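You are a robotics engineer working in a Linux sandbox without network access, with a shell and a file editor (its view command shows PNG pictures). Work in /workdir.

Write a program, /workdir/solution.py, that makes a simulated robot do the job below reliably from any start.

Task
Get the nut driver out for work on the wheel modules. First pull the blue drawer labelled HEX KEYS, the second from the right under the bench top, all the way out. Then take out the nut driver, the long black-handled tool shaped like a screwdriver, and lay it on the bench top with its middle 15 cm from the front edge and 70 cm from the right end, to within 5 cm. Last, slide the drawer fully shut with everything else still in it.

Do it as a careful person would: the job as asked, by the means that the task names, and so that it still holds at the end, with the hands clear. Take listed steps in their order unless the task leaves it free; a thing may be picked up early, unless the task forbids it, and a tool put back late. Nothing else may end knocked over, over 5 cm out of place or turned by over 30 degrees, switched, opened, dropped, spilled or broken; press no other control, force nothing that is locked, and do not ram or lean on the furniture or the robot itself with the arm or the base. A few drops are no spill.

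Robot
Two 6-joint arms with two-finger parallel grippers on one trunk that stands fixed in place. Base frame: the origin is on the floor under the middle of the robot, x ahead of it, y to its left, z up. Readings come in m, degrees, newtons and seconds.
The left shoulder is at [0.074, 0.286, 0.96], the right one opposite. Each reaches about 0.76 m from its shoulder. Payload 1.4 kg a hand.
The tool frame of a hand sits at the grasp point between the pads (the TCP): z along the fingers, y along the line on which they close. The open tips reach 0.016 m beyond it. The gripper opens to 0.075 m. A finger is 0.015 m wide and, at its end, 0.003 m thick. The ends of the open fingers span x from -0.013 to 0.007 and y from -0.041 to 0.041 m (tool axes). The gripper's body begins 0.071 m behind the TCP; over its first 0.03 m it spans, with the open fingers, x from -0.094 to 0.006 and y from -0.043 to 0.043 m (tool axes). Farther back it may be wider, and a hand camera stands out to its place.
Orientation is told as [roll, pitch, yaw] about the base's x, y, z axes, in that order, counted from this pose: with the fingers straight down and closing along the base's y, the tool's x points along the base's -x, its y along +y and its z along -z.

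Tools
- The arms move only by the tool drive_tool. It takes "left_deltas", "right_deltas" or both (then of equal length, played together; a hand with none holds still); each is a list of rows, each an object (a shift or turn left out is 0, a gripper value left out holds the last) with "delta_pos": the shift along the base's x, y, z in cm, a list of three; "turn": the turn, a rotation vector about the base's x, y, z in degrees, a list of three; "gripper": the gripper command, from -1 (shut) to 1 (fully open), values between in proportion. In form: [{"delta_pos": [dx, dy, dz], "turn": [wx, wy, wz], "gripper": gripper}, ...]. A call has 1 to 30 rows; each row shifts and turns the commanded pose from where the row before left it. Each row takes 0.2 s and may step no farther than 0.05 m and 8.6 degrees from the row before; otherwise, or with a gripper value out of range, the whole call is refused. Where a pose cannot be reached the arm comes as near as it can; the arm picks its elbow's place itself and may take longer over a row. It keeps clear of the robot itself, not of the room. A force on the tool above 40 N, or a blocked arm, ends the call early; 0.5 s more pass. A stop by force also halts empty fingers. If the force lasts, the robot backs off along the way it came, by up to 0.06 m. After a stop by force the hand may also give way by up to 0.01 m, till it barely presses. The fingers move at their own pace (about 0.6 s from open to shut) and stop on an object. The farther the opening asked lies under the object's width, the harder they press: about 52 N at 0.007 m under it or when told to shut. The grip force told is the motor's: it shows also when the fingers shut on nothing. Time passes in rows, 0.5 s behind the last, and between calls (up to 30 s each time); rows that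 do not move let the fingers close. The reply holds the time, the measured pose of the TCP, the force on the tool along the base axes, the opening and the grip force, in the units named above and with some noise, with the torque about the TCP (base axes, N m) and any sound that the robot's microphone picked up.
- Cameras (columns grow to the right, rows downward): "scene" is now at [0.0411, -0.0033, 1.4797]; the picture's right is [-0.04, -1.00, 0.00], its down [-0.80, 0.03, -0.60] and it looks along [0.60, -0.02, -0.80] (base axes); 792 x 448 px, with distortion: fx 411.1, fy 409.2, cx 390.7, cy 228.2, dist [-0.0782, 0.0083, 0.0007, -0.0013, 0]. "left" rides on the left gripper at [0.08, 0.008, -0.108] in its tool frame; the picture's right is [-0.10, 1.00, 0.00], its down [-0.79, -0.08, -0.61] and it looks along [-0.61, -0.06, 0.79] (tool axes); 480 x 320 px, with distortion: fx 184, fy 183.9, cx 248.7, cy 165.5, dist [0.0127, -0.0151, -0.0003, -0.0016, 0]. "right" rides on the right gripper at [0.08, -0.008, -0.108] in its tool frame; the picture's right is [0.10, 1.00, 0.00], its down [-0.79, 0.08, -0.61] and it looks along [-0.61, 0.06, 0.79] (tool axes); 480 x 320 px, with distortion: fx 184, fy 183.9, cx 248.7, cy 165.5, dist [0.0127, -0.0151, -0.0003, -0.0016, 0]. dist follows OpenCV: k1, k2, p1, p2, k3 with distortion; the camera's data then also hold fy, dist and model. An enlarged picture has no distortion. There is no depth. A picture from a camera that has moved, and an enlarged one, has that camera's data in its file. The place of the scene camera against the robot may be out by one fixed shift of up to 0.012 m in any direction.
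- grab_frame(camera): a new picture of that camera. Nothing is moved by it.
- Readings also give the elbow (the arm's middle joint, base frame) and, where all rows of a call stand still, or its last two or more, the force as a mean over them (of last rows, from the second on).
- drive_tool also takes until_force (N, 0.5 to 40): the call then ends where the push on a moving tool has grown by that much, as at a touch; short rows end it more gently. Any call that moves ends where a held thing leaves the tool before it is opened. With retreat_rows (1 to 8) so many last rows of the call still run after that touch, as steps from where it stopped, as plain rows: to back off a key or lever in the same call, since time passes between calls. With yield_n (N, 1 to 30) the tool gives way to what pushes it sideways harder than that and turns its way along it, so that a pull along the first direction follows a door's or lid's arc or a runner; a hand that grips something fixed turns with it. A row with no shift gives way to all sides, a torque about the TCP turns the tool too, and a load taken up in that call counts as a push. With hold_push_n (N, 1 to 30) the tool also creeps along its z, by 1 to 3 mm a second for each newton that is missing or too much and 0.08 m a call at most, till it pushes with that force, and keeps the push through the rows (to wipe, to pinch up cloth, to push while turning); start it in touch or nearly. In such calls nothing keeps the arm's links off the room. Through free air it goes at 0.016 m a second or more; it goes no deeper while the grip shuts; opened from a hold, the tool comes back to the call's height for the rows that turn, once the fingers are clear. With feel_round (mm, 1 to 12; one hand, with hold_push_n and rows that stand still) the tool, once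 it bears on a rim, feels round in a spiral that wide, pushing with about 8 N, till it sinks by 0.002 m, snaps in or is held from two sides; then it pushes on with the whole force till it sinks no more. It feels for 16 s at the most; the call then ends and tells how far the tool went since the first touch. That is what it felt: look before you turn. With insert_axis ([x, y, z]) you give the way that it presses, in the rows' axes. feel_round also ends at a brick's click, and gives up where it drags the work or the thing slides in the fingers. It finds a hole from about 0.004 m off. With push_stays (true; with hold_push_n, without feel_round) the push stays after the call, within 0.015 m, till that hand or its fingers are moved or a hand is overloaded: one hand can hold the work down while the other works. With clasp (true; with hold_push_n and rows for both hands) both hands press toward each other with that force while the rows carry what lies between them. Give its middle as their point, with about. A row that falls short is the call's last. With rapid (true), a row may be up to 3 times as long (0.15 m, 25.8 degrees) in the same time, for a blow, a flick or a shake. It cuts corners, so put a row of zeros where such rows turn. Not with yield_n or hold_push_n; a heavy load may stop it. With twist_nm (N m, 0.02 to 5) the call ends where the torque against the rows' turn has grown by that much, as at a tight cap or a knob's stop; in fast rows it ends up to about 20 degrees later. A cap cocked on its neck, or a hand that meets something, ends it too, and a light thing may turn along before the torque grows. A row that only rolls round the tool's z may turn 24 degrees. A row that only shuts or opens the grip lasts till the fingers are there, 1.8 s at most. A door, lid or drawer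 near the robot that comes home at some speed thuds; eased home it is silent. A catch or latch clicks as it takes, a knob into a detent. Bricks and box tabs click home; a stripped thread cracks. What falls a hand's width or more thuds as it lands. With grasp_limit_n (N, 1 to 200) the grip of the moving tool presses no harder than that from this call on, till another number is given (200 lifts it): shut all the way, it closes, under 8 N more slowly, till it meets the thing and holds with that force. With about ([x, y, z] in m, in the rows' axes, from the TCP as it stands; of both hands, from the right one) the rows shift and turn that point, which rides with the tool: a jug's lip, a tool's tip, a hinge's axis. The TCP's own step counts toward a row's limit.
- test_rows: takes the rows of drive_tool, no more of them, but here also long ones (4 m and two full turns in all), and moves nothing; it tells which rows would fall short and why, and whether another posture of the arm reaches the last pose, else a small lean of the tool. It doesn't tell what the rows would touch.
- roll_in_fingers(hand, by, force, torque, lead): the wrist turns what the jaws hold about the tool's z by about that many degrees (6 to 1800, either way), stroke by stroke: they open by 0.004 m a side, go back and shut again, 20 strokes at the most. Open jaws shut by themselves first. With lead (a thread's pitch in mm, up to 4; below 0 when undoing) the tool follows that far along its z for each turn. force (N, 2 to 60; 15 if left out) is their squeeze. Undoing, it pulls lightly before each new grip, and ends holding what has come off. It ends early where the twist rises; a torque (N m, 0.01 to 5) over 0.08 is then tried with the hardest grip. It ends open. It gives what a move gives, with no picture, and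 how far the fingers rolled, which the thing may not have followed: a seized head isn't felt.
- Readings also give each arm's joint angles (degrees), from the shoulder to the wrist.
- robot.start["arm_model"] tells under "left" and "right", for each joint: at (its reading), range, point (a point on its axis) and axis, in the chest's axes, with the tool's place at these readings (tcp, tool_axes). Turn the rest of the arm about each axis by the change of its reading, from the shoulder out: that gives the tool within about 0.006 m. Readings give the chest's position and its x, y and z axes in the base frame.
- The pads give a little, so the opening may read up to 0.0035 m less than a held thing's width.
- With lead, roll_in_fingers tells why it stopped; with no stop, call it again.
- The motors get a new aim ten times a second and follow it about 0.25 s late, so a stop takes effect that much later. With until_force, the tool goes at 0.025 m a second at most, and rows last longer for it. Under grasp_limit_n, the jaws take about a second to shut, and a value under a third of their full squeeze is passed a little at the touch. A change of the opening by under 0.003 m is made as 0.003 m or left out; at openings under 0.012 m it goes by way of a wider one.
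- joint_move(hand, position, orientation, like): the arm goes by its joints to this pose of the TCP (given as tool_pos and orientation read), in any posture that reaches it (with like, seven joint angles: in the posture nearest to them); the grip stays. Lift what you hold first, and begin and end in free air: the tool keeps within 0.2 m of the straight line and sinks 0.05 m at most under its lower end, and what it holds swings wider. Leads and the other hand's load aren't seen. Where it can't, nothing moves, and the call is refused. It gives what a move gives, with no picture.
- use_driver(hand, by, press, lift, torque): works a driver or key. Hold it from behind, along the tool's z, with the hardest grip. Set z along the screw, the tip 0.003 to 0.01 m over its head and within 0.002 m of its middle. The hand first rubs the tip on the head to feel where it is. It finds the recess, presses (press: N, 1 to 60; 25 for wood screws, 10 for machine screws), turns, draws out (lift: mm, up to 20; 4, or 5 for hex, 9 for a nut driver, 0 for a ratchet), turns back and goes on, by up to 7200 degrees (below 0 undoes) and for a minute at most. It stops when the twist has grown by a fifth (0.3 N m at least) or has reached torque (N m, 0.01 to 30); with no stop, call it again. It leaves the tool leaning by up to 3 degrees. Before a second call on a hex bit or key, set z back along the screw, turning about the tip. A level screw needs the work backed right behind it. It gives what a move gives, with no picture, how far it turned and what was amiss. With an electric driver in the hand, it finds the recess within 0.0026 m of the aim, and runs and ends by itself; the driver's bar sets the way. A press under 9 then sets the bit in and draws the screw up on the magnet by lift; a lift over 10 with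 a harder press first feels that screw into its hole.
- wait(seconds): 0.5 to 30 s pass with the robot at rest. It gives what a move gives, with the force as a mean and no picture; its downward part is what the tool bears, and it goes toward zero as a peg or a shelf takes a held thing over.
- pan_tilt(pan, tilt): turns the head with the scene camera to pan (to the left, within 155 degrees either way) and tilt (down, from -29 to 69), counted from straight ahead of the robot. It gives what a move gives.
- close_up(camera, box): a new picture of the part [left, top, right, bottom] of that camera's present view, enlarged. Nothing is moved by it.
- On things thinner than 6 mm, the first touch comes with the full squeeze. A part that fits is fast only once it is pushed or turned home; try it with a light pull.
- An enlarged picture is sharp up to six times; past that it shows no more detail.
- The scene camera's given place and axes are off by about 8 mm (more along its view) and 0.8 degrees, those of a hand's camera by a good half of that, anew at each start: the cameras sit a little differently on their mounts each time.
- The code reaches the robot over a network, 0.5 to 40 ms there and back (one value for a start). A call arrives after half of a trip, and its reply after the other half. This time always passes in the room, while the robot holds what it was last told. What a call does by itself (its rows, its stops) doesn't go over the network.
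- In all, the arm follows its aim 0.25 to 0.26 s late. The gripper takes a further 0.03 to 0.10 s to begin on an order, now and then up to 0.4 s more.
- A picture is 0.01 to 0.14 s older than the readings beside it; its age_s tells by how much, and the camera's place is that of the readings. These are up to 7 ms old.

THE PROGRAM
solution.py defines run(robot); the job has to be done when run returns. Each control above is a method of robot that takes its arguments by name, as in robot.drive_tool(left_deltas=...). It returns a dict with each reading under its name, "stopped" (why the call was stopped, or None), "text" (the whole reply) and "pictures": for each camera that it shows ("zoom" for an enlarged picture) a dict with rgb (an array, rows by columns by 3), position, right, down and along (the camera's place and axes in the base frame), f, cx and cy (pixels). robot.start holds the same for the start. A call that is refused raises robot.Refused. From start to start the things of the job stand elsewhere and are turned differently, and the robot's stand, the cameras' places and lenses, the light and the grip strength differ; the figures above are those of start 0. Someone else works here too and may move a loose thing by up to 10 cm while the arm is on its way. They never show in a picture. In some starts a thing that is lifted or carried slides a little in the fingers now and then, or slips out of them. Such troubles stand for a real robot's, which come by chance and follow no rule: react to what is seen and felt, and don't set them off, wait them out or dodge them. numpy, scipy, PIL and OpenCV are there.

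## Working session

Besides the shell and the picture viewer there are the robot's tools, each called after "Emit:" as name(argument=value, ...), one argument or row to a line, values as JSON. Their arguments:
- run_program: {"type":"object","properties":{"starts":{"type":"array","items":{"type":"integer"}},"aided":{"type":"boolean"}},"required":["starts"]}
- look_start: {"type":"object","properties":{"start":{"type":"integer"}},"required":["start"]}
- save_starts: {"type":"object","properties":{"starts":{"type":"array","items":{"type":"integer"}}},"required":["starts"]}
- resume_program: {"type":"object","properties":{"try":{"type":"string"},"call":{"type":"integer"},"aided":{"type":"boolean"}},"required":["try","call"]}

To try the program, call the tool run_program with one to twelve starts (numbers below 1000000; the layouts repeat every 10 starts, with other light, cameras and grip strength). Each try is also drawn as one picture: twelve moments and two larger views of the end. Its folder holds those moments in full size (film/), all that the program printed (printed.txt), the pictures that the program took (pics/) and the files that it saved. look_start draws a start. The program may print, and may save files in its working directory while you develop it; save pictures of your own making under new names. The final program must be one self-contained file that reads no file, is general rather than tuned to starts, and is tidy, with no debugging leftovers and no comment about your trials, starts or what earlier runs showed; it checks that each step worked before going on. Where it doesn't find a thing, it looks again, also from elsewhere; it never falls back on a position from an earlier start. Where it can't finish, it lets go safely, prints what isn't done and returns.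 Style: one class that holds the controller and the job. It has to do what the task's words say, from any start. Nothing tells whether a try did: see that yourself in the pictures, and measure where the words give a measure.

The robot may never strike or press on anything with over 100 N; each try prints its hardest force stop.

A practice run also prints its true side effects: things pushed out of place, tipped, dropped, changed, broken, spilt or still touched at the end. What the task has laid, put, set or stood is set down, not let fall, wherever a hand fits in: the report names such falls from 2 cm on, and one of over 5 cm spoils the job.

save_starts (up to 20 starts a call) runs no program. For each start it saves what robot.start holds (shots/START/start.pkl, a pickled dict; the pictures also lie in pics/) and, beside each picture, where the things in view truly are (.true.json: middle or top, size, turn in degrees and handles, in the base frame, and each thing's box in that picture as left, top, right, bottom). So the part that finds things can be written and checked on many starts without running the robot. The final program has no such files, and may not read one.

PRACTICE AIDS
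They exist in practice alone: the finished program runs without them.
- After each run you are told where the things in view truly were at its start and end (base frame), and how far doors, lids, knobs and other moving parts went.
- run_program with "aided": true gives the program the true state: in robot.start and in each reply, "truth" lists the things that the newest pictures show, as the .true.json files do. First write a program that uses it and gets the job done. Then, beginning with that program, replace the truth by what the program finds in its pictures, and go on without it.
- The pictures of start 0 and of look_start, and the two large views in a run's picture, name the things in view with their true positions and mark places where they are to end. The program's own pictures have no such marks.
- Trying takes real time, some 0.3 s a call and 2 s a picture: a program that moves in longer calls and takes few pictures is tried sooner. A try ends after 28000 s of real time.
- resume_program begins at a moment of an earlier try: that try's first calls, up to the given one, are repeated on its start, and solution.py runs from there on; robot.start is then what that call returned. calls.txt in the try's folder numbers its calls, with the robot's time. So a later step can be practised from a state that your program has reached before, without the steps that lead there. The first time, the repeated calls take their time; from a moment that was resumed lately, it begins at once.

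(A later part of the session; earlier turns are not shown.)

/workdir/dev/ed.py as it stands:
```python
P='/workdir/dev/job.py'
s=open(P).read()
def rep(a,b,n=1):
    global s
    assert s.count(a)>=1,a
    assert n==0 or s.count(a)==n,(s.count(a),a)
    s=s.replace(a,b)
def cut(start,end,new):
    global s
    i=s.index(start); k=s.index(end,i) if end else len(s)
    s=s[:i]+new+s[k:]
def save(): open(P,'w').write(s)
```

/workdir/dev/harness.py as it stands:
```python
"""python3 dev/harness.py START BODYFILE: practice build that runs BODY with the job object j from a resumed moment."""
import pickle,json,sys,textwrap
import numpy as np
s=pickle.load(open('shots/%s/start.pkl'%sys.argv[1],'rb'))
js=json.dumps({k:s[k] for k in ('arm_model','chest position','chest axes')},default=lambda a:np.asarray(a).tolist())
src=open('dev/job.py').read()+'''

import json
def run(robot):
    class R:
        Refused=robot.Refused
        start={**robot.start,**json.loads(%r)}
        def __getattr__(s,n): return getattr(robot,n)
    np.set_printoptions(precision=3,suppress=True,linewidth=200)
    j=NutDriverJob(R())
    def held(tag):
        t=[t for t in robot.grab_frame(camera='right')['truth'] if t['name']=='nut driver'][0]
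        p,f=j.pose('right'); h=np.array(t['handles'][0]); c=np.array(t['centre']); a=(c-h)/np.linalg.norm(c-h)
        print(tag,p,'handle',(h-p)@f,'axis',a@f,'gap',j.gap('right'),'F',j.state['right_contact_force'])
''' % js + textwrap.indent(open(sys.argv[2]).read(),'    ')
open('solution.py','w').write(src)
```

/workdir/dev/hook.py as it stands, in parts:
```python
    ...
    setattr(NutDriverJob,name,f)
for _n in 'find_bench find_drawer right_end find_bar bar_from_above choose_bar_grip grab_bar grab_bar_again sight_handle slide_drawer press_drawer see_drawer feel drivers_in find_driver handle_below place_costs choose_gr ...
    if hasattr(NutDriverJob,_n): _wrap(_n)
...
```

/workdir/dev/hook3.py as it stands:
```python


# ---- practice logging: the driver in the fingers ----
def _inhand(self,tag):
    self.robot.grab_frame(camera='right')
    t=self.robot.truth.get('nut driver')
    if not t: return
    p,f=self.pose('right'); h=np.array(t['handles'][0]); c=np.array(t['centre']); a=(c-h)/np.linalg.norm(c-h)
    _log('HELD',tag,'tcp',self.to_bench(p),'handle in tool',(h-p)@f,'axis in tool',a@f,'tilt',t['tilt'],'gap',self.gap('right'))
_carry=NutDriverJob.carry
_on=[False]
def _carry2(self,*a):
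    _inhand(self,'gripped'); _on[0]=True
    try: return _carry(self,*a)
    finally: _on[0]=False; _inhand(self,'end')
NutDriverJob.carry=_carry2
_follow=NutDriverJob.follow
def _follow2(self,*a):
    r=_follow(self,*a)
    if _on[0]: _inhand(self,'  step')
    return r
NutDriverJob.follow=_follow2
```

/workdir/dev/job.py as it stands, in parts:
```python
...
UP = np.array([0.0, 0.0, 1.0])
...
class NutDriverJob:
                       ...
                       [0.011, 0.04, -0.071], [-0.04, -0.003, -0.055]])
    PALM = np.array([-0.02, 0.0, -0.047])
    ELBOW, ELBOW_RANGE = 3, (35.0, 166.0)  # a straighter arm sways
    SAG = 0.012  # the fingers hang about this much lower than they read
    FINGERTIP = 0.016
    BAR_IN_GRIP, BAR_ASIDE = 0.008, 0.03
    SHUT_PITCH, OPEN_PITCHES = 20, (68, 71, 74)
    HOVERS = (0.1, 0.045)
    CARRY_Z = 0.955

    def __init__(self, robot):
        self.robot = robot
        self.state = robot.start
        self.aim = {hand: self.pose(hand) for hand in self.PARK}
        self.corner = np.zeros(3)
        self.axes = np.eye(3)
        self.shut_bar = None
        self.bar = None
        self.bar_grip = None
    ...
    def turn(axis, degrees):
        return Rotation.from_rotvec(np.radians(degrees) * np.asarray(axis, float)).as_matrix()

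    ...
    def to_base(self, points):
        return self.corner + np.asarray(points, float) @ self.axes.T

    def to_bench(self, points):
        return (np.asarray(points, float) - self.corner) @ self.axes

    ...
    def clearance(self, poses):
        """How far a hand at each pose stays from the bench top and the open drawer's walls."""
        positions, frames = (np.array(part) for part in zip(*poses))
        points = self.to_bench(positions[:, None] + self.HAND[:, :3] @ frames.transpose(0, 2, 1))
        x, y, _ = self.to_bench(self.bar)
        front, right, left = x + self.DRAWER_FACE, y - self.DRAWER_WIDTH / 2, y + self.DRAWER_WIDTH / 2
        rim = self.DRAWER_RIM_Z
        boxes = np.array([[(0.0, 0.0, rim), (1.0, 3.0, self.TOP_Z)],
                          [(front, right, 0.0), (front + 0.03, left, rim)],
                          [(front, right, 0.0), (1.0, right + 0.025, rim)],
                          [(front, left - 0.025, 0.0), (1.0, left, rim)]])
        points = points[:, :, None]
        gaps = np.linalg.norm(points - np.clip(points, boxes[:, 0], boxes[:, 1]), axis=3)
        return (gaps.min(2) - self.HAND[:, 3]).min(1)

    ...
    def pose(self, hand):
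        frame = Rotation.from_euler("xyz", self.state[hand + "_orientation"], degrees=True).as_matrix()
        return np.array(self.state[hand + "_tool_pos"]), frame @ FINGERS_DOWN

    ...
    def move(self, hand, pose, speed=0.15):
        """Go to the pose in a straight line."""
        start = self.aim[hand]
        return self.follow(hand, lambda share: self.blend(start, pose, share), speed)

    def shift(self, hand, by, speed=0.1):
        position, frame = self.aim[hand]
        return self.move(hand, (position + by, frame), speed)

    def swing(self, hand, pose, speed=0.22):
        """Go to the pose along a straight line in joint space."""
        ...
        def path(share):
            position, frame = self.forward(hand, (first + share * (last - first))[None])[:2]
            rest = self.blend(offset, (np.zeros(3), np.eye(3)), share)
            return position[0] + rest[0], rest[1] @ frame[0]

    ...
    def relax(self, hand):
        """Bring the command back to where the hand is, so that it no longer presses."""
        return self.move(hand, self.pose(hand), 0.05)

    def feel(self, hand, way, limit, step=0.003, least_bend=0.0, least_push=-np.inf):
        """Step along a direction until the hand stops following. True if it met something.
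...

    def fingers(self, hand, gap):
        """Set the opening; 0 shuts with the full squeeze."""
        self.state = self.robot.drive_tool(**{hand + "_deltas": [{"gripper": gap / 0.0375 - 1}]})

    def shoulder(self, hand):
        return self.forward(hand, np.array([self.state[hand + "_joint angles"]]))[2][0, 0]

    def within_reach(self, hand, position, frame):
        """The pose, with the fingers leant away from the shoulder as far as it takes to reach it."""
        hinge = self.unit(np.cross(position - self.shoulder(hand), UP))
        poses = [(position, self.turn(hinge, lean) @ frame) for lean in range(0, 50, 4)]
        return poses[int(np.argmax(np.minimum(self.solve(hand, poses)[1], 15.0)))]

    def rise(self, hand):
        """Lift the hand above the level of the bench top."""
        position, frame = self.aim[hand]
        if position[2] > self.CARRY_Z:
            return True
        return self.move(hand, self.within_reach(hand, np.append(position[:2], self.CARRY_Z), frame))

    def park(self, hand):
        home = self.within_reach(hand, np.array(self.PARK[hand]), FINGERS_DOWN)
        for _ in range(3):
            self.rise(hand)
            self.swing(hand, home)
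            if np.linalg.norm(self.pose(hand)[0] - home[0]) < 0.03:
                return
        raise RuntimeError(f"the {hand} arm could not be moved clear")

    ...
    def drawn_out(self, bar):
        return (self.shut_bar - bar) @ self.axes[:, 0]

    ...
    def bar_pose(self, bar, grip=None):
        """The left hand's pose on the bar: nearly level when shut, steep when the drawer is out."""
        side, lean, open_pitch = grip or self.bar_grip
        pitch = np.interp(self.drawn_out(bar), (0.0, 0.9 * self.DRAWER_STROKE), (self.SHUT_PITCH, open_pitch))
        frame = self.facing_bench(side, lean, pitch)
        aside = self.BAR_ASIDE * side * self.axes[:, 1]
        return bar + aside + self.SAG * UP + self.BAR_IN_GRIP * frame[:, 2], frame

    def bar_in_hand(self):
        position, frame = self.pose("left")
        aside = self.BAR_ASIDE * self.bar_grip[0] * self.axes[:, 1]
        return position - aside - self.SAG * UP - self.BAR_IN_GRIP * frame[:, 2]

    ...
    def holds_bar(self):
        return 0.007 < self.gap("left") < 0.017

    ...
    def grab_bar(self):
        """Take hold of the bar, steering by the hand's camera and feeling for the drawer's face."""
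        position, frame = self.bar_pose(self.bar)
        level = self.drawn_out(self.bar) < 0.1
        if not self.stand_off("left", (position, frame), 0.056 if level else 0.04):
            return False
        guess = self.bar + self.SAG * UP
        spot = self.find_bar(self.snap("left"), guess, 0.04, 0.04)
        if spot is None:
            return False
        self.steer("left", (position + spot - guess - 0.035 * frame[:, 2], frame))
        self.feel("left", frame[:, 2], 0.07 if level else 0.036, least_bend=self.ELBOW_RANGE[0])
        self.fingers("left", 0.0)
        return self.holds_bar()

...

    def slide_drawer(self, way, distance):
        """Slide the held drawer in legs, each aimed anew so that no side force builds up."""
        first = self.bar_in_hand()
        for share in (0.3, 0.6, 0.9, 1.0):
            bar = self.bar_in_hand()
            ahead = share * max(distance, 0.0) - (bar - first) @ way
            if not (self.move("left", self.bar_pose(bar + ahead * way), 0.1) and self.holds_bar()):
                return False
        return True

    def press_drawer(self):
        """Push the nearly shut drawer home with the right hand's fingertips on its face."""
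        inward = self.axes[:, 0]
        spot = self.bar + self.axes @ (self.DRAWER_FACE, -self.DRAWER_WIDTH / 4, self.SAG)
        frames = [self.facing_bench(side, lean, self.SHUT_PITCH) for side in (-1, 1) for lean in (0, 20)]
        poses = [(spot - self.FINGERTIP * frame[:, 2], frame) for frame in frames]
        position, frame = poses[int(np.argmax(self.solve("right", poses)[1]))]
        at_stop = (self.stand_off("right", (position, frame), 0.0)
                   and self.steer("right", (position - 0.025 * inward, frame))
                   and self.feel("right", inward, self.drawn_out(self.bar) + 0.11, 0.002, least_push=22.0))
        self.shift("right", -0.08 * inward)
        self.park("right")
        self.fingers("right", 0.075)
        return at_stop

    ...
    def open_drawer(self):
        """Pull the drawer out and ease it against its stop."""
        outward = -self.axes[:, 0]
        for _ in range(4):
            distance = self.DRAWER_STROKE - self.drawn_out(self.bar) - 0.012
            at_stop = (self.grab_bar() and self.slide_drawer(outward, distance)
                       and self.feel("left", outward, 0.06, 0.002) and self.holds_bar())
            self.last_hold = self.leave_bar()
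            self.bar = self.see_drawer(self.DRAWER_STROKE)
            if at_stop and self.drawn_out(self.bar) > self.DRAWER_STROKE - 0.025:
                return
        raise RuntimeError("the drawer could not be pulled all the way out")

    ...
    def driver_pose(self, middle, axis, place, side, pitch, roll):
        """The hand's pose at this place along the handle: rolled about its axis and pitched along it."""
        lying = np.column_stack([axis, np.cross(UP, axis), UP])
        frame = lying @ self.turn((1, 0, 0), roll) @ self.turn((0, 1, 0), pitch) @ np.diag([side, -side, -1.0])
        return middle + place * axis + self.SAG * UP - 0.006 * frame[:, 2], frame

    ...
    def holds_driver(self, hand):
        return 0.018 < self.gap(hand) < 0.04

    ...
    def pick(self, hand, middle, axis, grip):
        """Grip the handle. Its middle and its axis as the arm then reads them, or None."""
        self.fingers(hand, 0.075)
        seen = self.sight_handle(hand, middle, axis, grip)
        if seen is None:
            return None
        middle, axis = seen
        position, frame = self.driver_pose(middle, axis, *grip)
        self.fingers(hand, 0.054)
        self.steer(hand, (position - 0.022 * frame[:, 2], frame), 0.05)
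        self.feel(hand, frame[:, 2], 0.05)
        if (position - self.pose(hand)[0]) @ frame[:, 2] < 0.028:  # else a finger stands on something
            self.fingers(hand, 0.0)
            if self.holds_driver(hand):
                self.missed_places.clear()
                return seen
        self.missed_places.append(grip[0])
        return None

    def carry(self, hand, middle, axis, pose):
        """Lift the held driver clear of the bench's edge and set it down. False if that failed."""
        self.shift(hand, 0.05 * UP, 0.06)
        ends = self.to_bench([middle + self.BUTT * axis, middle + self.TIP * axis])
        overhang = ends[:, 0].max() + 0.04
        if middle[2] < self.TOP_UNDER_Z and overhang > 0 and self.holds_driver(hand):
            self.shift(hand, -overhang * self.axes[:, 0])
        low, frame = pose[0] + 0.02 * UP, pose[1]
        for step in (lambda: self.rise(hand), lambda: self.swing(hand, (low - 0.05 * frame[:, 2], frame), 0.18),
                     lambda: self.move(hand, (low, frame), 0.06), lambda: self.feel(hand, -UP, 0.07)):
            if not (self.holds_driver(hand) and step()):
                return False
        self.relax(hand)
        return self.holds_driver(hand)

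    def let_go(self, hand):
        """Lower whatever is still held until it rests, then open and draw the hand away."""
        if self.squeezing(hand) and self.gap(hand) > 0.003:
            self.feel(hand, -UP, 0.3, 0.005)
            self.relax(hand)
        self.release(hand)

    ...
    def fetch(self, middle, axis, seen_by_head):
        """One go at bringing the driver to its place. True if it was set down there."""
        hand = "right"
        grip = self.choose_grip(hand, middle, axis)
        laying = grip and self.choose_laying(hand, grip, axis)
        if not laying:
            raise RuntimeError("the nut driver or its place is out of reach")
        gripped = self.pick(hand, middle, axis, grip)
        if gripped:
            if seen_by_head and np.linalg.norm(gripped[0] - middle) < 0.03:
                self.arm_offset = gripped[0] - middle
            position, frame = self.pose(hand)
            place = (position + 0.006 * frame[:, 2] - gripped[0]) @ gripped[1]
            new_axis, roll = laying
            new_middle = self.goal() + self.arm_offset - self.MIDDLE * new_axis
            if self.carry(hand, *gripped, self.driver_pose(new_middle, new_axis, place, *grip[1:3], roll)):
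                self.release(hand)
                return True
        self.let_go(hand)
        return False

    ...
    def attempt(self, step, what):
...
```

```bash
cd /workdir && cp dev/job.py dev/job_v018.py && python3 - <<'EOF'
import sys; sys.path.insert(0,'dev')
from ed import *
rep('''    CARRY_Z = 0.955
''','''    CARRY_Z = 0.955
    CROSS_Z = 1.0  # a driver that droops in the fingers still clears the bench's edge
''')
rep('''        boxes = np.array([[(0.0, 0.0, rim), (1.0, 3.0, self.TOP_Z)],
''','''        boxes = np.array([[(0.0, 0.0, self.TOP_UNDER_Z), (1.0, 3.0, self.TOP_Z)],
                          [(self.BAR_X + self.DRAWER_FACE, 0.0, rim), (1.0, 3.0, self.TOP_UNDER_Z)],
''')
rep('''"""How far a hand at each pose stays from the bench top and the open drawer's walls."""''',
    '''"""How far a hand at each pose stays from the bench top, its frame and the open drawer's walls."""''')
cut('    def fingers(self','    def shoulder(','''    def fingers(self, hand, gap):
        """Set the opening; 0 shuts with the full squeeze. A stop halts the fingers, so they are told again."""
        for _ in range(3):
            self.state = self.robot.drive_tool(**{hand + "_deltas": [{"gripper": gap / 0.0375 - 1}]})
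            if not self.state["stopped"]:
                return
            self.aim[hand] = self.pose(hand)

''')
cut('    def rise(self','    def park(','''    def rise(self, hand, height):
        """Lift the hand to at least this height."""
        position, frame = self.aim[hand]
        if position[2] > height:
            return True
        return self.move(hand, self.within_reach(hand, np.append(position[:2], height), frame))

''')
rep('''            self.rise(hand)
            self.swing(hand, home)''','''            self.rise(hand, self.CARRY_Z)
            self.swing(hand, home)''')
rep('''        self.feel("left", frame[:, 2], 0.07 if level else 0.036, least_bend=self.ELBOW_RANGE[0])
''','''        if self.feel("left", frame[:, 2], 0.08 if level else 0.036, least_bend=self.ELBOW_RANGE[0]):
            self.shift("left", -0.006 * frame[:, 2])
''')
cut('    def slide_drawer(','    def press_drawer(','''    def slide_drawer(self, way, distance):
        """Slide the held drawer in short legs, each aimed anew so that no side force builds up."""
        first, legs, stops = self.bar_in_hand(), int(np.ceil(distance / 0.08)), 0
        for leg in range(1, legs + 1):
            bar = self.bar_in_hand()
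            ahead = distance * leg / legs - (bar - first) @ way
            stops += not self.move("left", self.bar_pose(bar + ahead * way), 0.1)
            if stops > 1 or not self.holds_bar():
                return False
        return True

    def pull_to_stop(self):
        """Ease the held drawer out. True once it stands still against a firm pull."""
        for _ in range(4):
            self.relax("left")
            met = self.feel("left", -self.axes[:, 0], 0.05, 0.002, least_push=20.0)
            if not self.holds_bar():
                return False
            if met and not self.state["stopped"]:
                return True
        return False

''')
rep('''        outward = -self.axes[:, 0]
        for _ in range(4):
            distance = self.DRAWER_STROKE - self.drawn_out(self.bar) - 0.012
            at_stop = (self.grab_bar() and self.slide_drawer(outward, distance)
                       and self.feel("left", outward, 0.06, 0.002) and self.holds_bar())
''','''        for _ in range(4):
            distance = self.DRAWER_STROKE - self.drawn_out(self.bar)
            at_stop = self.grab_bar() and self.slide_drawer(-self.axes[:, 0], distance) and self.pull_to_stop()
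''')
rep('''        self.feel(hand, frame[:, 2], 0.05)
        if (position - self.pose(hand)[0]) @ frame[:, 2] < 0.028:  # else a finger stands on something
            self.fingers(hand, 0.0)
''','''        self.feel(hand, frame[:, 2], 0.05)
        if (position - self.pose(hand)[0]) @ frame[:, 2] < 0.028:  # else a finger stands on the handle
            self.fingers(hand, 0.038)  # hugging the handle, the fingers sink past what lies beside it
            self.feel(hand, frame[:, 2], 0.024)
            self.fingers(hand, 0.0)
''')
cut('    def carry(self','    def let_go(','''    def carry(self, hand, middle, axis, pose):
        """Lift the held driver clear of the bench's edge and set it down. False if that failed."""
        in_drawer = middle[2] < self.TOP_UNDER_Z
        self.shift(hand, 0.05 * UP, 0.06)
        ends = self.to_bench([middle + self.BUTT * axis, middle + self.TIP * axis])
        overhang = ends[:, 0].max() + 0.04
        if in_drawer and overhang > 0 and self.holds_driver(hand):
            self.shift(hand, -overhang * self.axes[:, 0])
        height = self.CROSS_Z if in_drawer else self.CARRY_Z
        position, frame = pose
        above = self.within_reach(hand, np.append(position[:2], height), frame)
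        for step in (lambda: self.rise(hand, height), lambda: self.swing(hand, above, 0.18),
                     lambda: self.swing(hand, (position + 0.02 * UP, frame), 0.08),
                     lambda: self.feel(hand, -UP, 0.07)):
            if not (self.holds_driver(hand) and step()):
                return False
        self.relax(hand)
        return self.holds_driver(hand)

''')
save()
EOF
sed -i 's/slide_drawer press_drawer/slide_drawer pull_to_stop press_drawer/' dev/hook.py
grep -E "^eye|see_drawer" runs/030_start116/log.txt | cut -c1-150 | head -3
cat > dev/b2.py <<'EOF'
j.corner=np.array([0.014,-0.728,0.0]); j.axes=j.turn(UP,-45.0)
j.shut_bar=j.to_base((j.BAR_X,j.BAR_Y,j.BAR_Z)); j.bar=j.shut_bar-0.4*j.axes[:,0]
for n in ('choose_grip','pick','carry','feel'):
    def w(g=getattr(j,n),n=n):
        def f(*a,**k):
            if n=='carry': held('gripped')
            if n=='choose_grip': print('at',j.to_bench(a[1]),a[2]@j.axes)
            r=g(*a,**k); print(n,r)
            if n=='carry': held('end')
            return r
        return f
    setattr(j,n,w())
j.attempt(j.lay_out_driver,'lay')
EOF
python3 dev/harness.py 108 dev/b2.py
```

```text
eye [0. 0. 0.] corner [ 0.005 -0.739  0.   ] yaw -45.516446884984724 goal [ 0.61  -0.355  0.875]
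eye [ 0.     0.    -0.015] corner [ 0.005 -0.723  0.   ] yaw -45.516446884984724 goal [ 0.609 -0.339  0.875]
.see_drawer(0.400) -> [0.358 0.202 0.724]  [#67 0.2s]
```

Emit:
resume_program(
  try="027_start116",
  call=93,
  aided=true,
)

```text
start 116: the program crashed; ended at 131 s after 0 calls; force stops 0; side effects: nut driver was dropped, not set down; nut driver was let fall 15 cm into its place; picture: runs/033_start116/film.png
truly, at the start (base frame, m): hex key drawer middle [0.814, -0.255, 0.71], slid to 0.0 (shut 0.0, open 0.4); workbench right end top [0.424, -0.594, 0.86], turned -135.0 degrees; flanged bearing middle [0.481, -0.665, 0.864], turned -55.0 degrees; flanged bearing middle [0.46, -0.707, 0.864], turned -35.0 degrees; spur gear middle [0.548, -0.619, 0.866], turned 173.0 degrees; wiring drawer middle [0.435, -0.633, 0.71], slid to 0.0 (shut 0.0, open 0.4); square tube middle [0.41, -0.813, 0.873], turned -133.0 degrees; big spur gear middle [0.629, -0.566, 0.866], turned 9.0 degrees; wash tub middle [0.552, -0.756, 0.895], turned -135.0 degrees
truly, at the end (base frame, m): hex key drawer middle [0.531, 0.028, 0.71], slid to 0.4 (shut 0.0, open 0.4); nut driver middle [0.581, -0.143, 0.704], turned -117.0 degrees; workbench right end top [0.424, -0.594, 0.86], turned -135.0 degrees; flanged bearing middle [0.481, -0.665, 0.864], turned -55.0 degrees; flanged bearing middle [0.46, -0.707, 0.864], turned -35.0 degrees; spur gear middle [0.548, -0.619, 0.866], turned 173.0 degrees; wiring drawer middle [0.435, -0.633, 0.71], slid to 0.0 (shut 0.0, open 0.4); square tube middle [0.41, -0.813, 0.873], turned -133.0 degrees; big spur gear middle [0.629, -0.566, 0.866], turned 9.0 degrees; wash tub middle [0.552, -0.756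, 0.895], turned -135.0 degrees
truly, parts that move: hex key drawer slides from 0 (shut) to 400 (open) mm: 0 at the start, 0 to 400 on the way, 400 at the end; wiring drawer slides from 0 (shut) to 400 (open) mm: 0 at the start, 0 to 0 on the way, 0 at the end
Traceback (most recent call last):
  File "solution.py", line 983, in run
    j.attempt(j.lay_out_driver,'lay')
    ~~~~~~~~~^^^^^^^^^^^^^^^^^^^^^^^^
  File "solution.py", line 938, in attempt
    step()
    ~~~~^^
  File "solution.py", line 909, in lay_out_driver
    self.bring_to_place(self.find_driver(self.drawer_area()), (self.bench_area(), self.drawer_area()))
                        ~~~~~~~~~~~~~~~~^^^^^^^^^^^^^^^^^^^^
  File "solution.py", line 721, in find_driver
    for score, middle, axis in self.drivers_in(area, from_hand):
                               ~~~~~~~~~~~~~~~^^^^^^^^^^^^^^^^^
  File "solution.py", line 701, in drivers_in
    else self.close_look(centre, np.hypot(half_x, half_y) + 0.03))
         ~~~~~~~~~~~~~~~^^^^^^^^^^^^^^^^^^^^^^^^^^^^^^^^^^^^^^^^^
  File "solution.py", line 322, in close_look
    eye = self.robot.start["pictures"]["scene"]
          ~~~~~~~~~~~~~~~~~~~~~~~~~~~~^^^^^^^^^
KeyError: 'scene'
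```

Emit:
resume_program(
  try="027_start116",
  call=123,
  aided=true,
)

```text
start 116: the program crashed; ended at 172 s after 0 calls; force stops 0; side effects: nut driver was dropped, not set down; picture: runs/034_start116/film.png
truly, at the start (base frame, m): hex key drawer middle [0.814, -0.255, 0.71], slid to 0.0 (shut 0.0, open 0.4); workbench right end top [0.424, -0.594, 0.86], turned -135.0 degrees; flanged bearing middle [0.481, -0.665, 0.864], turned -55.0 degrees; flanged bearing middle [0.46, -0.707, 0.864], turned -35.0 degrees; spur gear middle [0.548, -0.619, 0.866], turned 173.0 degrees; wiring drawer middle [0.435, -0.633, 0.71], slid to 0.0 (shut 0.0, open 0.4); square tube middle [0.41, -0.813, 0.873], turned -133.0 degrees; big spur gear middle [0.629, -0.566, 0.866], turned 9.0 degrees; wash tub middle [0.552, -0.756, 0.895], turned -135.0 degrees
truly, at the end (base frame, m): hex key drawer middle [0.531, 0.028, 0.71], slid to 0.3999 (shut 0.0, open 0.4); nut driver middle [0.595, -0.149, 0.704], turned -122.0 degrees; workbench right end top [0.424, -0.594, 0.86], turned -135.0 degrees; flanged bearing middle [0.481, -0.665, 0.864], turned -55.0 degrees; flanged bearing middle [0.46, -0.707, 0.864], turned -35.0 degrees; spur gear middle [0.548, -0.619, 0.866], turned 173.0 degrees; wiring drawer middle [0.435, -0.633, 0.71], slid to 0.0 (shut 0.0, open 0.4); square tube middle [0.41, -0.813, 0.873], turned -133.0 degrees; big spur gear middle [0.629, -0.566, 0.866], turned 9.0 degrees; wash tub middle [0.552, -0.756, 0.895], turned -135.0 degrees
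truly, parts that move: hex key drawer slides from 0 (shut) to 400 (open) mm: 0 at the start, 0 to 400 on the way, 399.9 at the end; wiring drawer slides from 0 (shut) to 400 (open) mm: 0 at the start, 0 to 0 on the way, 0 at the end
Traceback (most recent call last):
  File "solution.py", line 983, in run
    j.attempt(j.lay_out_driver,'lay')
    ~~~~~~~~~^^^^^^^^^^^^^^^^^^^^^^^^
  File "solution.py", line 938, in attempt
    step()
    ~~~~^^
  File "solution.py", line 909, in lay_out_driver
    self.bring_to_place(self.find_driver(self.drawer_area()), (self.bench_area(), self.drawer_area()))
                        ~~~~~~~~~~~~~~~~^^^^^^^^^^^^^^^^^^^^
  File "solution.py", line 721, in find_driver
    for score, middle, axis in self.drivers_in(area, from_hand):
                               ~~~~~~~~~~~~~~~^^^^^^^^^^^^^^^^^
  File "solution.py", line 701, in drivers_in
    else self.close_look(centre, np.hypot(half_x, half_y) + 0.03))
         ~~~~~~~~~~~~~~~^^^^^^^^^^^^^^^^^^^^^^^^^^^^^^^^^^^^^^^^^
  File "solution.py", line 322, in close_look
    eye = self.robot.start["pictures"]["scene"]
          ~~~~~~~~~~~~~~~~~~~~~~~~~~~~^^^^^^^^^
KeyError: 'scene'
```

```bash
cd /workdir && cp dev/job_v018.py solution.py
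```

```text
(no output)
```

```bash
cd /workdir && sed -i "s/start={\*\*robot.start,\*\*json.loads(%r)}/start={**robot.start,**json.loads(%r),'pictures':robot.grab_frame(camera='scene')['pictures']}/" dev/harness.py && sed -i 's/^j.corner=.*/j.corner=np.array([0.005,-0.723,0.0]); j.axes=j.turn(UP,-45.5); j.eye_error=np.array([0,0,-0.015])/' dev/b2.py && python3 dev/harness.py 108 dev/b2.py
```

```text
(no output)
```

Emit:
resume_program(
  try="027_start116",
  call=93,
  aided=true,
)

```text
start 116: the program ran to its end; ended at 262 s after 117 calls; force stops 0; side effects: none; picture: runs/035_start116/film.png
truly, at the start (base frame, m): hex key drawer middle [0.814, -0.255, 0.71], slid to 0.0 (shut 0.0, open 0.4); workbench right end top [0.424, -0.594, 0.86], turned -135.0 degrees; flanged bearing middle [0.481, -0.665, 0.864], turned -55.0 degrees; flanged bearing middle [0.46, -0.707, 0.864], turned -35.0 degrees; spur gear middle [0.548, -0.619, 0.866], turned 173.0 degrees; wiring drawer middle [0.435, -0.633, 0.71], slid to 0.0 (shut 0.0, open 0.4); square tube middle [0.41, -0.813, 0.873], turned -133.0 degrees; big spur gear middle [0.629, -0.566, 0.866], turned 9.0 degrees; wash tub middle [0.552, -0.756, 0.895], turned -135.0 degrees
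truly, at the end (base frame, m): hex key drawer middle [0.531, 0.028, 0.71], slid to 0.3997 (shut 0.0, open 0.4); nut driver middle [0.616, -0.332, 0.875], turned -119.0 degrees; flanged bearing middle [0.481, -0.665, 0.864], turned -55.0 degrees; flanged bearing middle [0.46, -0.707, 0.864], turned -35.0 degrees; spur gear middle [0.548, -0.619, 0.866], turned 173.0 degrees; wiring drawer middle [0.435, -0.633, 0.71], slid to 0.0 (shut 0.0, open 0.4); square tube middle [0.41, -0.813, 0.873], turned -133.0 degrees; big spur gear middle [0.629, -0.566, 0.866], turned 9.0 degrees; wash tub middle [0.552, -0.756, 0.895], turned -135.0 degrees
truly, parts that move: hex key drawer slides from 0 (shut) to 400 (open) mm: 0 at the start, 0 to 400 on the way, 399.7 at the end; wiring drawer slides from 0 (shut) to 400 (open) mm: 0 at the start, 0 to 0 on the way, 0 at the end
at [-0.026  0.869  0.704] [ 0.272 -0.962  0.   ]
choose_grip (0.01, 1, 10, 40)
feel True
feel False
pick (array([ 0.6  , -0.093,  0.704]), array([-0.537, -0.843, -0.   ]))
gripped [ 0.63  -0.1    0.714] handle [-0.004 -0.     0.012] axis [ 0.98  -0.013 -0.198] gap 0.0291 F [-4.2, 0.1, 7.9]
feel True
carry True
end [ 0.629 -0.271  0.888] handle [-0.004  0.001  0.014] axis [ 0.979 -0.001 -0.203] gap 0.0291 F [1.7, -0.3, -1.4]
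at [0.103 0.75  0.875] [ 0.162 -0.987  0.   ]
choose_grip (0.01, 1, 30, 10)
feel True
feel True
pick (array([ 0.618, -0.274,  0.875]), array([-0.534, -0.846,  0.   ]))
gripped [ 0.62  -0.277  0.881] handle [-0.012  0.     0.014] axis [ 0.866 -0.021 -0.5  ] gap 0.0324 F [-8.2, -1.7, 3.3]
feel True
carry True
end [ 0.637 -0.288  0.885] handle [-0.013  0.001  0.015] axis [ 0.87  -0.014 -0.492] gap 0.0324 F [10.4, -0.5, 1.6]
```

Emit:
resume_program(
  try="027_start116",
  call=123,
  aided=true,
)

```text
start 116: the program ran to its end; ended at 247 s after 64 calls; force stops 0; side effects: none; picture: runs/036_start116/film.png
truly, at the start (base frame, m): hex key drawer middle [0.814, -0.255, 0.71], slid to 0.0 (shut 0.0, open 0.4); workbench right end top [0.424, -0.594, 0.86], turned -135.0 degrees; flanged bearing middle [0.481, -0.665, 0.864], turned -55.0 degrees; flanged bearing middle [0.46, -0.707, 0.864], turned -35.0 degrees; spur gear middle [0.548, -0.619, 0.866], turned 173.0 degrees; wiring drawer middle [0.435, -0.633, 0.71], slid to 0.0 (shut 0.0, open 0.4); square tube middle [0.41, -0.813, 0.873], turned -133.0 degrees; big spur gear middle [0.629, -0.566, 0.866], turned 9.0 degrees; wash tub middle [0.552, -0.756, 0.895], turned -135.0 degrees
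truly, at the end (base frame, m): hex key drawer middle [0.531, 0.028, 0.71], slid to 0.3998 (shut 0.0, open 0.4); nut driver middle [0.603, -0.326, 0.875], turned -135.0 degrees; workbench right end top [0.424, -0.594, 0.86], turned -135.0 degrees; flanged bearing middle [0.46, -0.707, 0.864], turned -35.0 degrees; spur gear middle [0.548, -0.619, 0.866], turned 173.0 degrees; wiring drawer middle [0.435, -0.633, 0.71], slid to 0.0 (shut 0.0, open 0.4); square tube middle [0.41, -0.813, 0.873], turned -133.0 degrees; big spur gear middle [0.629, -0.566, 0.866], turned 9.0 degrees; wash tub middle [0.552, -0.756, 0.895], turned -135.0 degrees
truly, parts that move: hex key drawer slides from 0 (shut) to 400 (open) mm: 0 at the start, 0 to 399.9 on the way, 399.8 at the end; wiring drawer slides from 0 (shut) to 400 (open) mm: 0 at the start, 0 to 0 on the way, 0 at the end
at [-0.006  0.878  0.704] [ 0.183 -0.983 -0.   ]
choose_grip (0.01, 1, 20, 30)
feel False
feel False
pick (array([ 0.62 , -0.104,  0.704]), array([-0.593, -0.805, -0.   ]))
gripped [ 0.66  -0.102  0.713] handle [0.01  0.    0.004] axis [ 0.926 -0.025 -0.376] gap 0.0291 F [-8.2, -1.1, 7.4]
feel True
carry True
end [ 0.658 -0.272  0.886] handle [0.011 0.001 0.005] axis [ 0.929 -0.032 -0.369] gap 0.029 F [-11.4, -1.8, -2.1]
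```

```bash
cd /workdir && cp dev/job_v018.py solution.py
```

```text
(no output)
```

```bash
cd /workdir && python3 - <<'EOF'
import sys; sys.path.insert(0,'dev')
from ed import *
rep('self.feel(hand, frame[:, 2], 0.024)','self.feel(hand, frame[:, 2], 0.018)')
cut('    def carry(self','        height = self.CROSS_Z','''    def carry(self, hand, place, axis, pose):
        """Lift the driver, held at this place, clear of the bench's edge and set it down. False if that failed."""
        position, frame = self.pose(hand)
        in_drawer = position[2] < self.TOP_UNDER_Z
        lifted = position - 0.06 * frame[:, 2]
        self.move(hand, (lifted, self.aim[hand][1]), 0.06)
        ends = self.to_bench([lifted + (end - place) * axis for end in (self.BUTT, self.TIP)])
        overhang = ends[:, 0].max() + 0.04
        if in_drawer and overhang > 0 and self.holds_driver(hand):
            self.shift(hand, -overhang * self.axes[:, 0])
''')
rep('''            if self.carry(hand, *gripped, self.driver_pose(new_middle, new_axis, place, *grip[1:3], roll)):
''','''            if self.carry(hand, place, gripped[1], self.driver_pose(new_middle, new_axis, place, *grip[1:3], roll)):
''')
save()
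EOF
awk 'length>118{print FILENAME": "FNR": "length}' dev/job.py; cat dev/job.py dev/hook.py dev/hook3.py > solution.py
```

```text
(no output)
```

Emit:
run_program(
  starts=[114,116,118,104,109,47,111,112],
  aided=true,
)

```text
start 114: the program ran to its end; ended at 302 s after 248 calls; force stops 1, the hardest at 40 N; side effects: none; picture: runs/037_start114/film.png
truly, at the start (base frame, m): hex key drawer middle [0.814, -0.255, 0.71], slid to 0.0 (shut 0.0, open 0.4); workbench right end top [0.424, -0.594, 0.86], turned -135.0 degrees; flanged bearing middle [0.481, -0.665, 0.864], turned -55.0 degrees; flanged bearing middle [0.46, -0.707, 0.864], turned -35.0 degrees; spur gear middle [0.548, -0.619, 0.866], turned 173.0 degrees; wiring drawer middle [0.435, -0.633, 0.71], slid to 0.0 (shut 0.0, open 0.4); square tube middle [0.41, -0.813, 0.873], turned -133.0 degrees; big spur gear middle [0.629, -0.566, 0.866], turned 9.0 degrees; wash tub middle [0.552, -0.756, 0.895], turned -135.0 degrees
truly, at the end (base frame, m): hex key drawer middle [0.814, -0.255, 0.71], slid to -0.0 (shut 0.0, open 0.4); nut driver middle [0.608, -0.328, 0.875], turned 91.0 degrees; flanged bearing middle [0.481, -0.665, 0.864], turned -55.0 degrees; flanged bearing middle [0.46, -0.707, 0.864], turned -35.0 degrees; spur gear middle [0.548, -0.619, 0.866], turned 173.0 degrees; wiring drawer middle [0.435, -0.633, 0.71], slid to 0.0 (shut 0.0, open 0.4); square tube middle [0.41, -0.813, 0.873], turned -133.0 degrees; big spur gear middle [0.629, -0.566, 0.866], turned 9.0 degrees; wash tub middle [0.552, -0.756, 0.895], turned -135.0 degrees
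truly, parts that move: hex key drawer slides from 0 (shut) to 400 (open) mm: 0 at the start, 0 to 400 on the way, -0 at the end; wiring drawer slides from 0 (shut) to 400 (open) mm: 0 at the start, 0 to 0 on the way, 0 at the end
Done: the nut driver lies in its place and the drawer is shut.

start 116: the program ran to its end; ended at 264 s after 205 calls; force stops 0; side effects: none; picture: runs/037_start116/film.png
truly, at the start (base frame, m): hex key drawer middle [0.814, -0.255, 0.71], slid to 0.0 (shut 0.0, open 0.4); workbench right end top [0.424, -0.594, 0.86], turned -135.0 degrees; flanged bearing middle [0.481, -0.665, 0.864], turned -55.0 degrees; flanged bearing middle [0.46, -0.707, 0.864], turned -35.0 degrees; spur gear middle [0.548, -0.619, 0.866], turned 173.0 degrees; wiring drawer middle [0.435, -0.633, 0.71], slid to 0.0 (shut 0.0, open 0.4); square tube middle [0.41, -0.813, 0.873], turned -133.0 degrees; big spur gear middle [0.629, -0.566, 0.866], turned 9.0 degrees; wash tub middle [0.552, -0.756, 0.895], turned -135.0 degrees
truly, at the end (base frame, m): hex key drawer middle [0.814, -0.255, 0.71], slid to -0.0 (shut 0.0, open 0.4); nut driver middle [0.612, -0.315, 0.875], turned 60.0 degrees; workbench right end top [0.424, -0.594, 0.86], turned -135.0 degrees; flanged bearing middle [0.46, -0.707, 0.864], turned -35.0 degrees; spur gear middle [0.548, -0.619, 0.866], turned 173.0 degrees; wiring drawer middle [0.435, -0.633, 0.71], slid to 0.0 (shut 0.0, open 0.4); square tube middle [0.41, -0.813, 0.873], turned -133.0 degrees; big spur gear middle [0.629, -0.566, 0.866], turned 9.0 degrees; wash tub middle [0.552, -0.756, 0.895], turned -135.0 degrees
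truly, parts that move: hex key drawer slides from 0 (shut) to 400 (open) mm: 0 at the start, 0 to 400 on the way, -0 at the end; wiring drawer slides from 0 (shut) to 400 (open) mm: 0 at the start, 0 to 0 on the way, 0 at the end
Done: the nut driver lies in its place and the drawer is shut.

start 118: the program ran to its end; ended at 271 s after 211 calls; force stops 2, the hardest at 40 N; side effects: none; picture: runs/037_start118/film.png
truly, at the start (base frame, m): hex key drawer middle [0.814, -0.255, 0.71], slid to 0.0 (shut 0.0, open 0.4); workbench right end top [0.424, -0.594, 0.86], turned -135.0 degrees; flanged bearing middle [0.481, -0.665, 0.864], turned -55.0 degrees; flanged bearing middle [0.46, -0.707, 0.864], turned -35.0 degrees; spur gear middle [0.548, -0.619, 0.866], turned 173.0 degrees; wiring drawer middle [0.435, -0.633, 0.71], slid to 0.0 (shut 0.0, open 0.4); square tube middle [0.41, -0.813, 0.873], turned -133.0 degrees; big spur gear middle [0.629, -0.566, 0.866], turned 9.0 degrees; wash tub middle [0.552, -0.756, 0.895], turned -135.0 degrees
truly, at the end (base frame, m): hex key drawer middle [0.814, -0.255, 0.71], slid to -0.0 (shut 0.0, open 0.4); nut driver middle [0.613, -0.311, 0.875], turned 62.0 degrees; flanged bearing middle [0.481, -0.665, 0.864], turned -55.0 degrees; flanged bearing middle [0.46, -0.707, 0.864], turned -35.0 degrees; spur gear middle [0.548, -0.619, 0.866], turned 173.0 degrees; wiring drawer middle [0.435, -0.633, 0.71], slid to 0.0 (shut 0.0, open 0.4); square tube middle [0.41, -0.813, 0.873], turned -133.0 degrees; big spur gear middle [0.629, -0.566, 0.866], turned 9.0 degrees; wash tub middle [0.552, -0.756, 0.895], turned -135.0 degrees
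truly, parts that move: hex key drawer slides from 0 (shut) to 400 (open) mm: 0 at the start, 0 to 400 on the way, -0 at the end; wiring drawer slides from 0 (shut) to 400 (open) mm: 0 at the start, 0 to 0 on the way, 0 at the end
Done: the nut driver lies in its place and the drawer is shut.

start 104: the program ran to its end; ended at 299 s after 239 calls; force stops 0; side effects: none; picture: runs/037_start104/film.png
truly, at the start (base frame, m): hex key drawer middle [0.814, -0.255, 0.71], slid to 0.0 (shut 0.0, open 0.4); workbench right end top [0.424, -0.594, 0.86], turned -135.0 degrees; flanged bearing middle [0.481, -0.665, 0.864], turned -55.0 degrees; flanged bearing middle [0.46, -0.707, 0.864], turned -35.0 degrees; spur gear middle [0.548, -0.619, 0.866], turned 173.0 degrees; wiring drawer middle [0.435, -0.633, 0.71], slid to 0.0 (shut 0.0, open 0.4); square tube middle [0.41, -0.813, 0.873], turned -133.0 degrees; big spur gear middle [0.629, -0.566, 0.866], turned 9.0 degrees; wash tub middle [0.552, -0.756, 0.895], turned -135.0 degrees
truly, at the end (base frame, m): hex key drawer middle [0.814, -0.255, 0.71], slid to -0.0 (shut 0.0, open 0.4); nut driver middle [0.611, -0.336, 0.875], turned 74.0 degrees; flanged bearing middle [0.481, -0.665, 0.864], turned -55.0 degrees; flanged bearing middle [0.46, -0.707, 0.864], turned -35.0 degrees; spur gear middle [0.548, -0.619, 0.866], turned 173.0 degrees; wiring drawer middle [0.435, -0.633, 0.71], slid to 0.0 (shut 0.0, open 0.4); square tube middle [0.41, -0.813, 0.873], turned -133.0 degrees; big spur gear middle [0.629, -0.566, 0.866], turned 9.0 degrees; wash tub middle [0.552, -0.756, 0.895], turned -135.0 degrees
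truly, parts that move: hex key drawer slides from 0 (shut) to 400 (open) mm: 0 at the start, 0 to 400 on the way, -0 at the end; wiring drawer slides from 0 (shut) to 400 (open) mm: 0 at the start, 0 to 0 on the way, 0 at the end
Done: the nut driver lies in its place and the drawer is shut.

start 109: the program ran to its end; ended at 162 s after 144 calls; force stops 0; side effects: none; picture: runs/037_start109/film.png
truly, at the start (base frame, m): hex key drawer middle [0.778, -0.29, 0.71], slid to 0.0 (shut 0.0, open 0.4); workbench right end top [0.389, -0.629, 0.86], turned -135.0 degrees; insulating tape middle [0.453, -0.467, 0.698], turned -135.0 degrees
truly, at the end (base frame, m): hex key drawer middle [0.508, -0.02, 0.71], slid to 0.3823 (shut 0.0, open 0.4); nut driver middle [0.483, -0.023, 0.704], turned -44.0 degrees; workbench right end top [0.389, -0.629, 0.86], turned -135.0 degrees; flanged bearing middle [0.446, -0.7, 0.864], turned -55.0 degrees; flanged bearing middle [0.424, -0.742, 0.864], turned -35.0 degrees; spur gear middle [0.513, -0.654, 0.866], turned 173.0 degrees; wiring drawer middle [0.4, -0.668, 0.71], slid to 0.0 (shut 0.0, open 0.4); big spur gear middle [0.594, -0.601, 0.866], turned 9.0 degrees; square tube middle [0.375, -0.848, 0.873], turned -133.0 degrees; wash tub middle [0.516, -0.792, 0.895], turned -135.0 degrees
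truly, parts that move: hex key drawer slides from 0 (shut) to 400 (open) mm: 0 at the start, 0 to 400 on the way, 382.3 at the end; wiring drawer slides from 0 (shut) to 400 (open) mm: 0 at the start, 0 to 0 on the way, 0 at the end
Not done: opening the drawer, laying out the nut driver and shutting the drawer (the left arm could not be moved clear).

start 47: the program ran to its end; ended at 311 s after 258 calls; force stops 0; side effects: none; picture: runs/037_start47/film.png
truly, at the start (base frame, m): hex key drawer middle [0.778, -0.29, 0.71], slid to 0.0 (shut 0.0, open 0.4); workbench right end top [0.389, -0.629, 0.86], turned -135.0 degrees; flanged bearing middle [0.446, -0.7, 0.864], turned -55.0 degrees; flanged bearing middle [0.424, -0.742, 0.864], turned -35.0 degrees; spur gear middle [0.513, -0.654, 0.866], turned 173.0 degrees; wiring drawer middle [0.4, -0.668, 0.71], slid to 0.0 (shut 0.0, open 0.4); square tube middle [0.375, -0.848, 0.873], turned -133.0 degrees; big spur gear middle [0.594, -0.601, 0.866], turned 9.0 degrees; wash tub middle [0.516, -0.792, 0.895], turned -135.0 degrees
truly, at the end (base frame, m): hex key drawer middle [0.778, -0.29, 0.71], slid to -0.0 (shut 0.0, open 0.4); nut driver middle [0.577, -0.368, 0.875], turned -72.0 degrees; workbench right end top [0.389, -0.629, 0.86], turned -135.0 degrees; flanged bearing middle [0.446, -0.7, 0.864], turned -55.0 degrees; spur gear middle [0.513, -0.654, 0.866], turned 173.0 degrees; flanged bearing middle [0.424, -0.742, 0.864], turned -35.0 degrees; wiring drawer middle [0.4, -0.668, 0.71], slid to 0.0 (shut 0.0, open 0.4); big spur gear middle [0.594, -0.601, 0.866], turned 9.0 degrees; square tube middle [0.375, -0.848, 0.873], turned -133.0 degrees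; wash tub middle [0.516, -0.792, 0.895], turned -135.0 degrees
truly, parts that move: hex key drawer slides from 0 (shut) to 400 (open) mm: 0 at the start, 0 to 400 on the way, -0 at the end; wiring drawer slides from 0 (shut) to 400 (open) mm: 0 at the start, 0 to 0 on the way, 0 at the end; module four wheel turns from 0 (shut) to 360 (open) degrees: -0 at the start, -0 to -0 on the way, -0 at the end; module four steering fork turns from 0 (shut) to 360 (open) degrees: 42 at the start, 42 to 42 on the way, 42 at the end
Done: the nut driver lies in its place and the drawer is shut.

start 111: the program ran to its end; ended at 270 s after 219 calls; force stops 0; side effects: none; picture: runs/037_start111/film.png
truly, at the start (base frame, m): hex key drawer middle [0.778, -0.29, 0.71], slid to 0.0 (shut 0.0, open 0.4); workbench right end top [0.389, -0.629, 0.86], turned -135.0 degrees; flanged bearing middle [0.446, -0.7, 0.864], turned -55.0 degrees; flanged bearing middle [0.424, -0.742, 0.864], turned -35.0 degrees; spur gear middle [0.513, -0.654, 0.866], turned 173.0 degrees; wiring drawer middle [0.4, -0.668, 0.71], slid to 0.0 (shut 0.0, open 0.4); square tube middle [0.375, -0.848, 0.873], turned -133.0 degrees; big spur gear middle [0.594, -0.601, 0.866], turned 9.0 degrees; wash tub middle [0.516, -0.792, 0.895], turned -135.0 degrees
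truly, at the end (base frame, m): hex key drawer middle [0.778, -0.29, 0.71], slid to -0.0 (shut 0.0, open 0.4); nut driver middle [0.552, -0.38, 0.875], turned 66.0 degrees; workbench right end top [0.389, -0.629, 0.86], turned -135.0 degrees; flanged bearing middle [0.446, -0.7, 0.864], turned -55.0 degrees; flanged bearing middle [0.424, -0.742, 0.864], turned -35.0 degrees; spur gear middle [0.513, -0.654, 0.866], turned 173.0 degrees; wiring drawer middle [0.4, -0.668, 0.71], slid to 0.0 (shut 0.0, open 0.4); big spur gear middle [0.594, -0.601, 0.866], turned 9.0 degrees; square tube middle [0.375, -0.848, 0.873], turned -133.0 degrees; wash tub middle [0.516, -0.792, 0.895], turned -135.0 degrees
truly, parts that move: hex key drawer slides from 0 (shut) to 400 (open) mm: 0 at the start, 0 to 400 on the way, -0 at the end; wiring drawer slides from 0 (shut) to 400 (open) mm: 0 at the start, 0 to 0 on the way, 0 at the end
Done: the nut driver lies in its place and the drawer is shut.

start 112: the program ran to its end; ended at 290 s after 236 calls; force stops 0; side effects: none; picture: runs/037_start112/film.png
truly, at the start (base frame, m): hex key drawer middle [0.778, -0.219, 0.71], slid to 0.0 (shut 0.0, open 0.4); workbench right end top [0.389, -0.559, 0.86], turned -135.0 degrees; flanged bearing middle [0.446, -0.629, 0.864], turned -55.0 degrees; flanged bearing middle [0.424, -0.672, 0.864], turned -35.0 degrees; spur gear middle [0.513, -0.583, 0.866], turned 173.0 degrees; square tube middle [0.375, -0.778, 0.873], turned -133.0 degrees; wiring drawer middle [0.4, -0.598, 0.71], slid to 0.0 (shut 0.0, open 0.4); big spur gear middle [0.594, -0.53, 0.866], turned 9.0 degrees; wash tub middle [0.516, -0.721, 0.895], turned -135.0 degrees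; grease brush middle [0.64, -0.584, 0.864], turned -132.0 degrees
truly, at the end (base frame, m): hex key drawer middle [0.778, -0.219, 0.71], slid to -0.0 (shut 0.0, open 0.4); nut driver middle [0.582, -0.305, 0.875], turned 90.0 degrees; workbench right end top [0.389, -0.559, 0.86], turned -135.0 degrees; flanged bearing middle [0.424, -0.672, 0.864], turned -35.0 degrees; spur gear middle [0.513, -0.583, 0.866], turned 173.0 degrees; square tube middle [0.375, -0.778, 0.873], turned -133.0 degrees; wiring drawer middle [0.4, -0.598, 0.71], slid to 0.0 (shut 0.0, open 0.4); big spur gear middle [0.594, -0.53, 0.866], turned 9.0 degrees; wash tub middle [0.516, -0.721, 0.895], turned -135.0 degrees; grease brush middle [0.64, -0.584, 0.864], turned -132.0 degrees
truly, parts that move: hex key drawer slides from 0 (shut) to 400 (open) mm: 0 at the start, 0 to 400 on the way, -0 at the end; wiring drawer slides from 0 (shut) to 400 (open) mm: 0 at the start, 0 to 0 on the way, 0 at the end; module four wheel turns from 0 (shut) to 360 (open) degrees: -0 at the start, -0 to -0 on the way, -0 at the end; module four steering fork turns from 0 (shut) to 360 (open) degrees: 42 at the start, 42 to 42 on the way, 42 at the end; vice jaw slides from -43 (shut) to 32 (open) mm: 0 at the start, 0 to 0 on the way, 0 at the end
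Done: the nut driver lies in its place and the drawer is shut.
```

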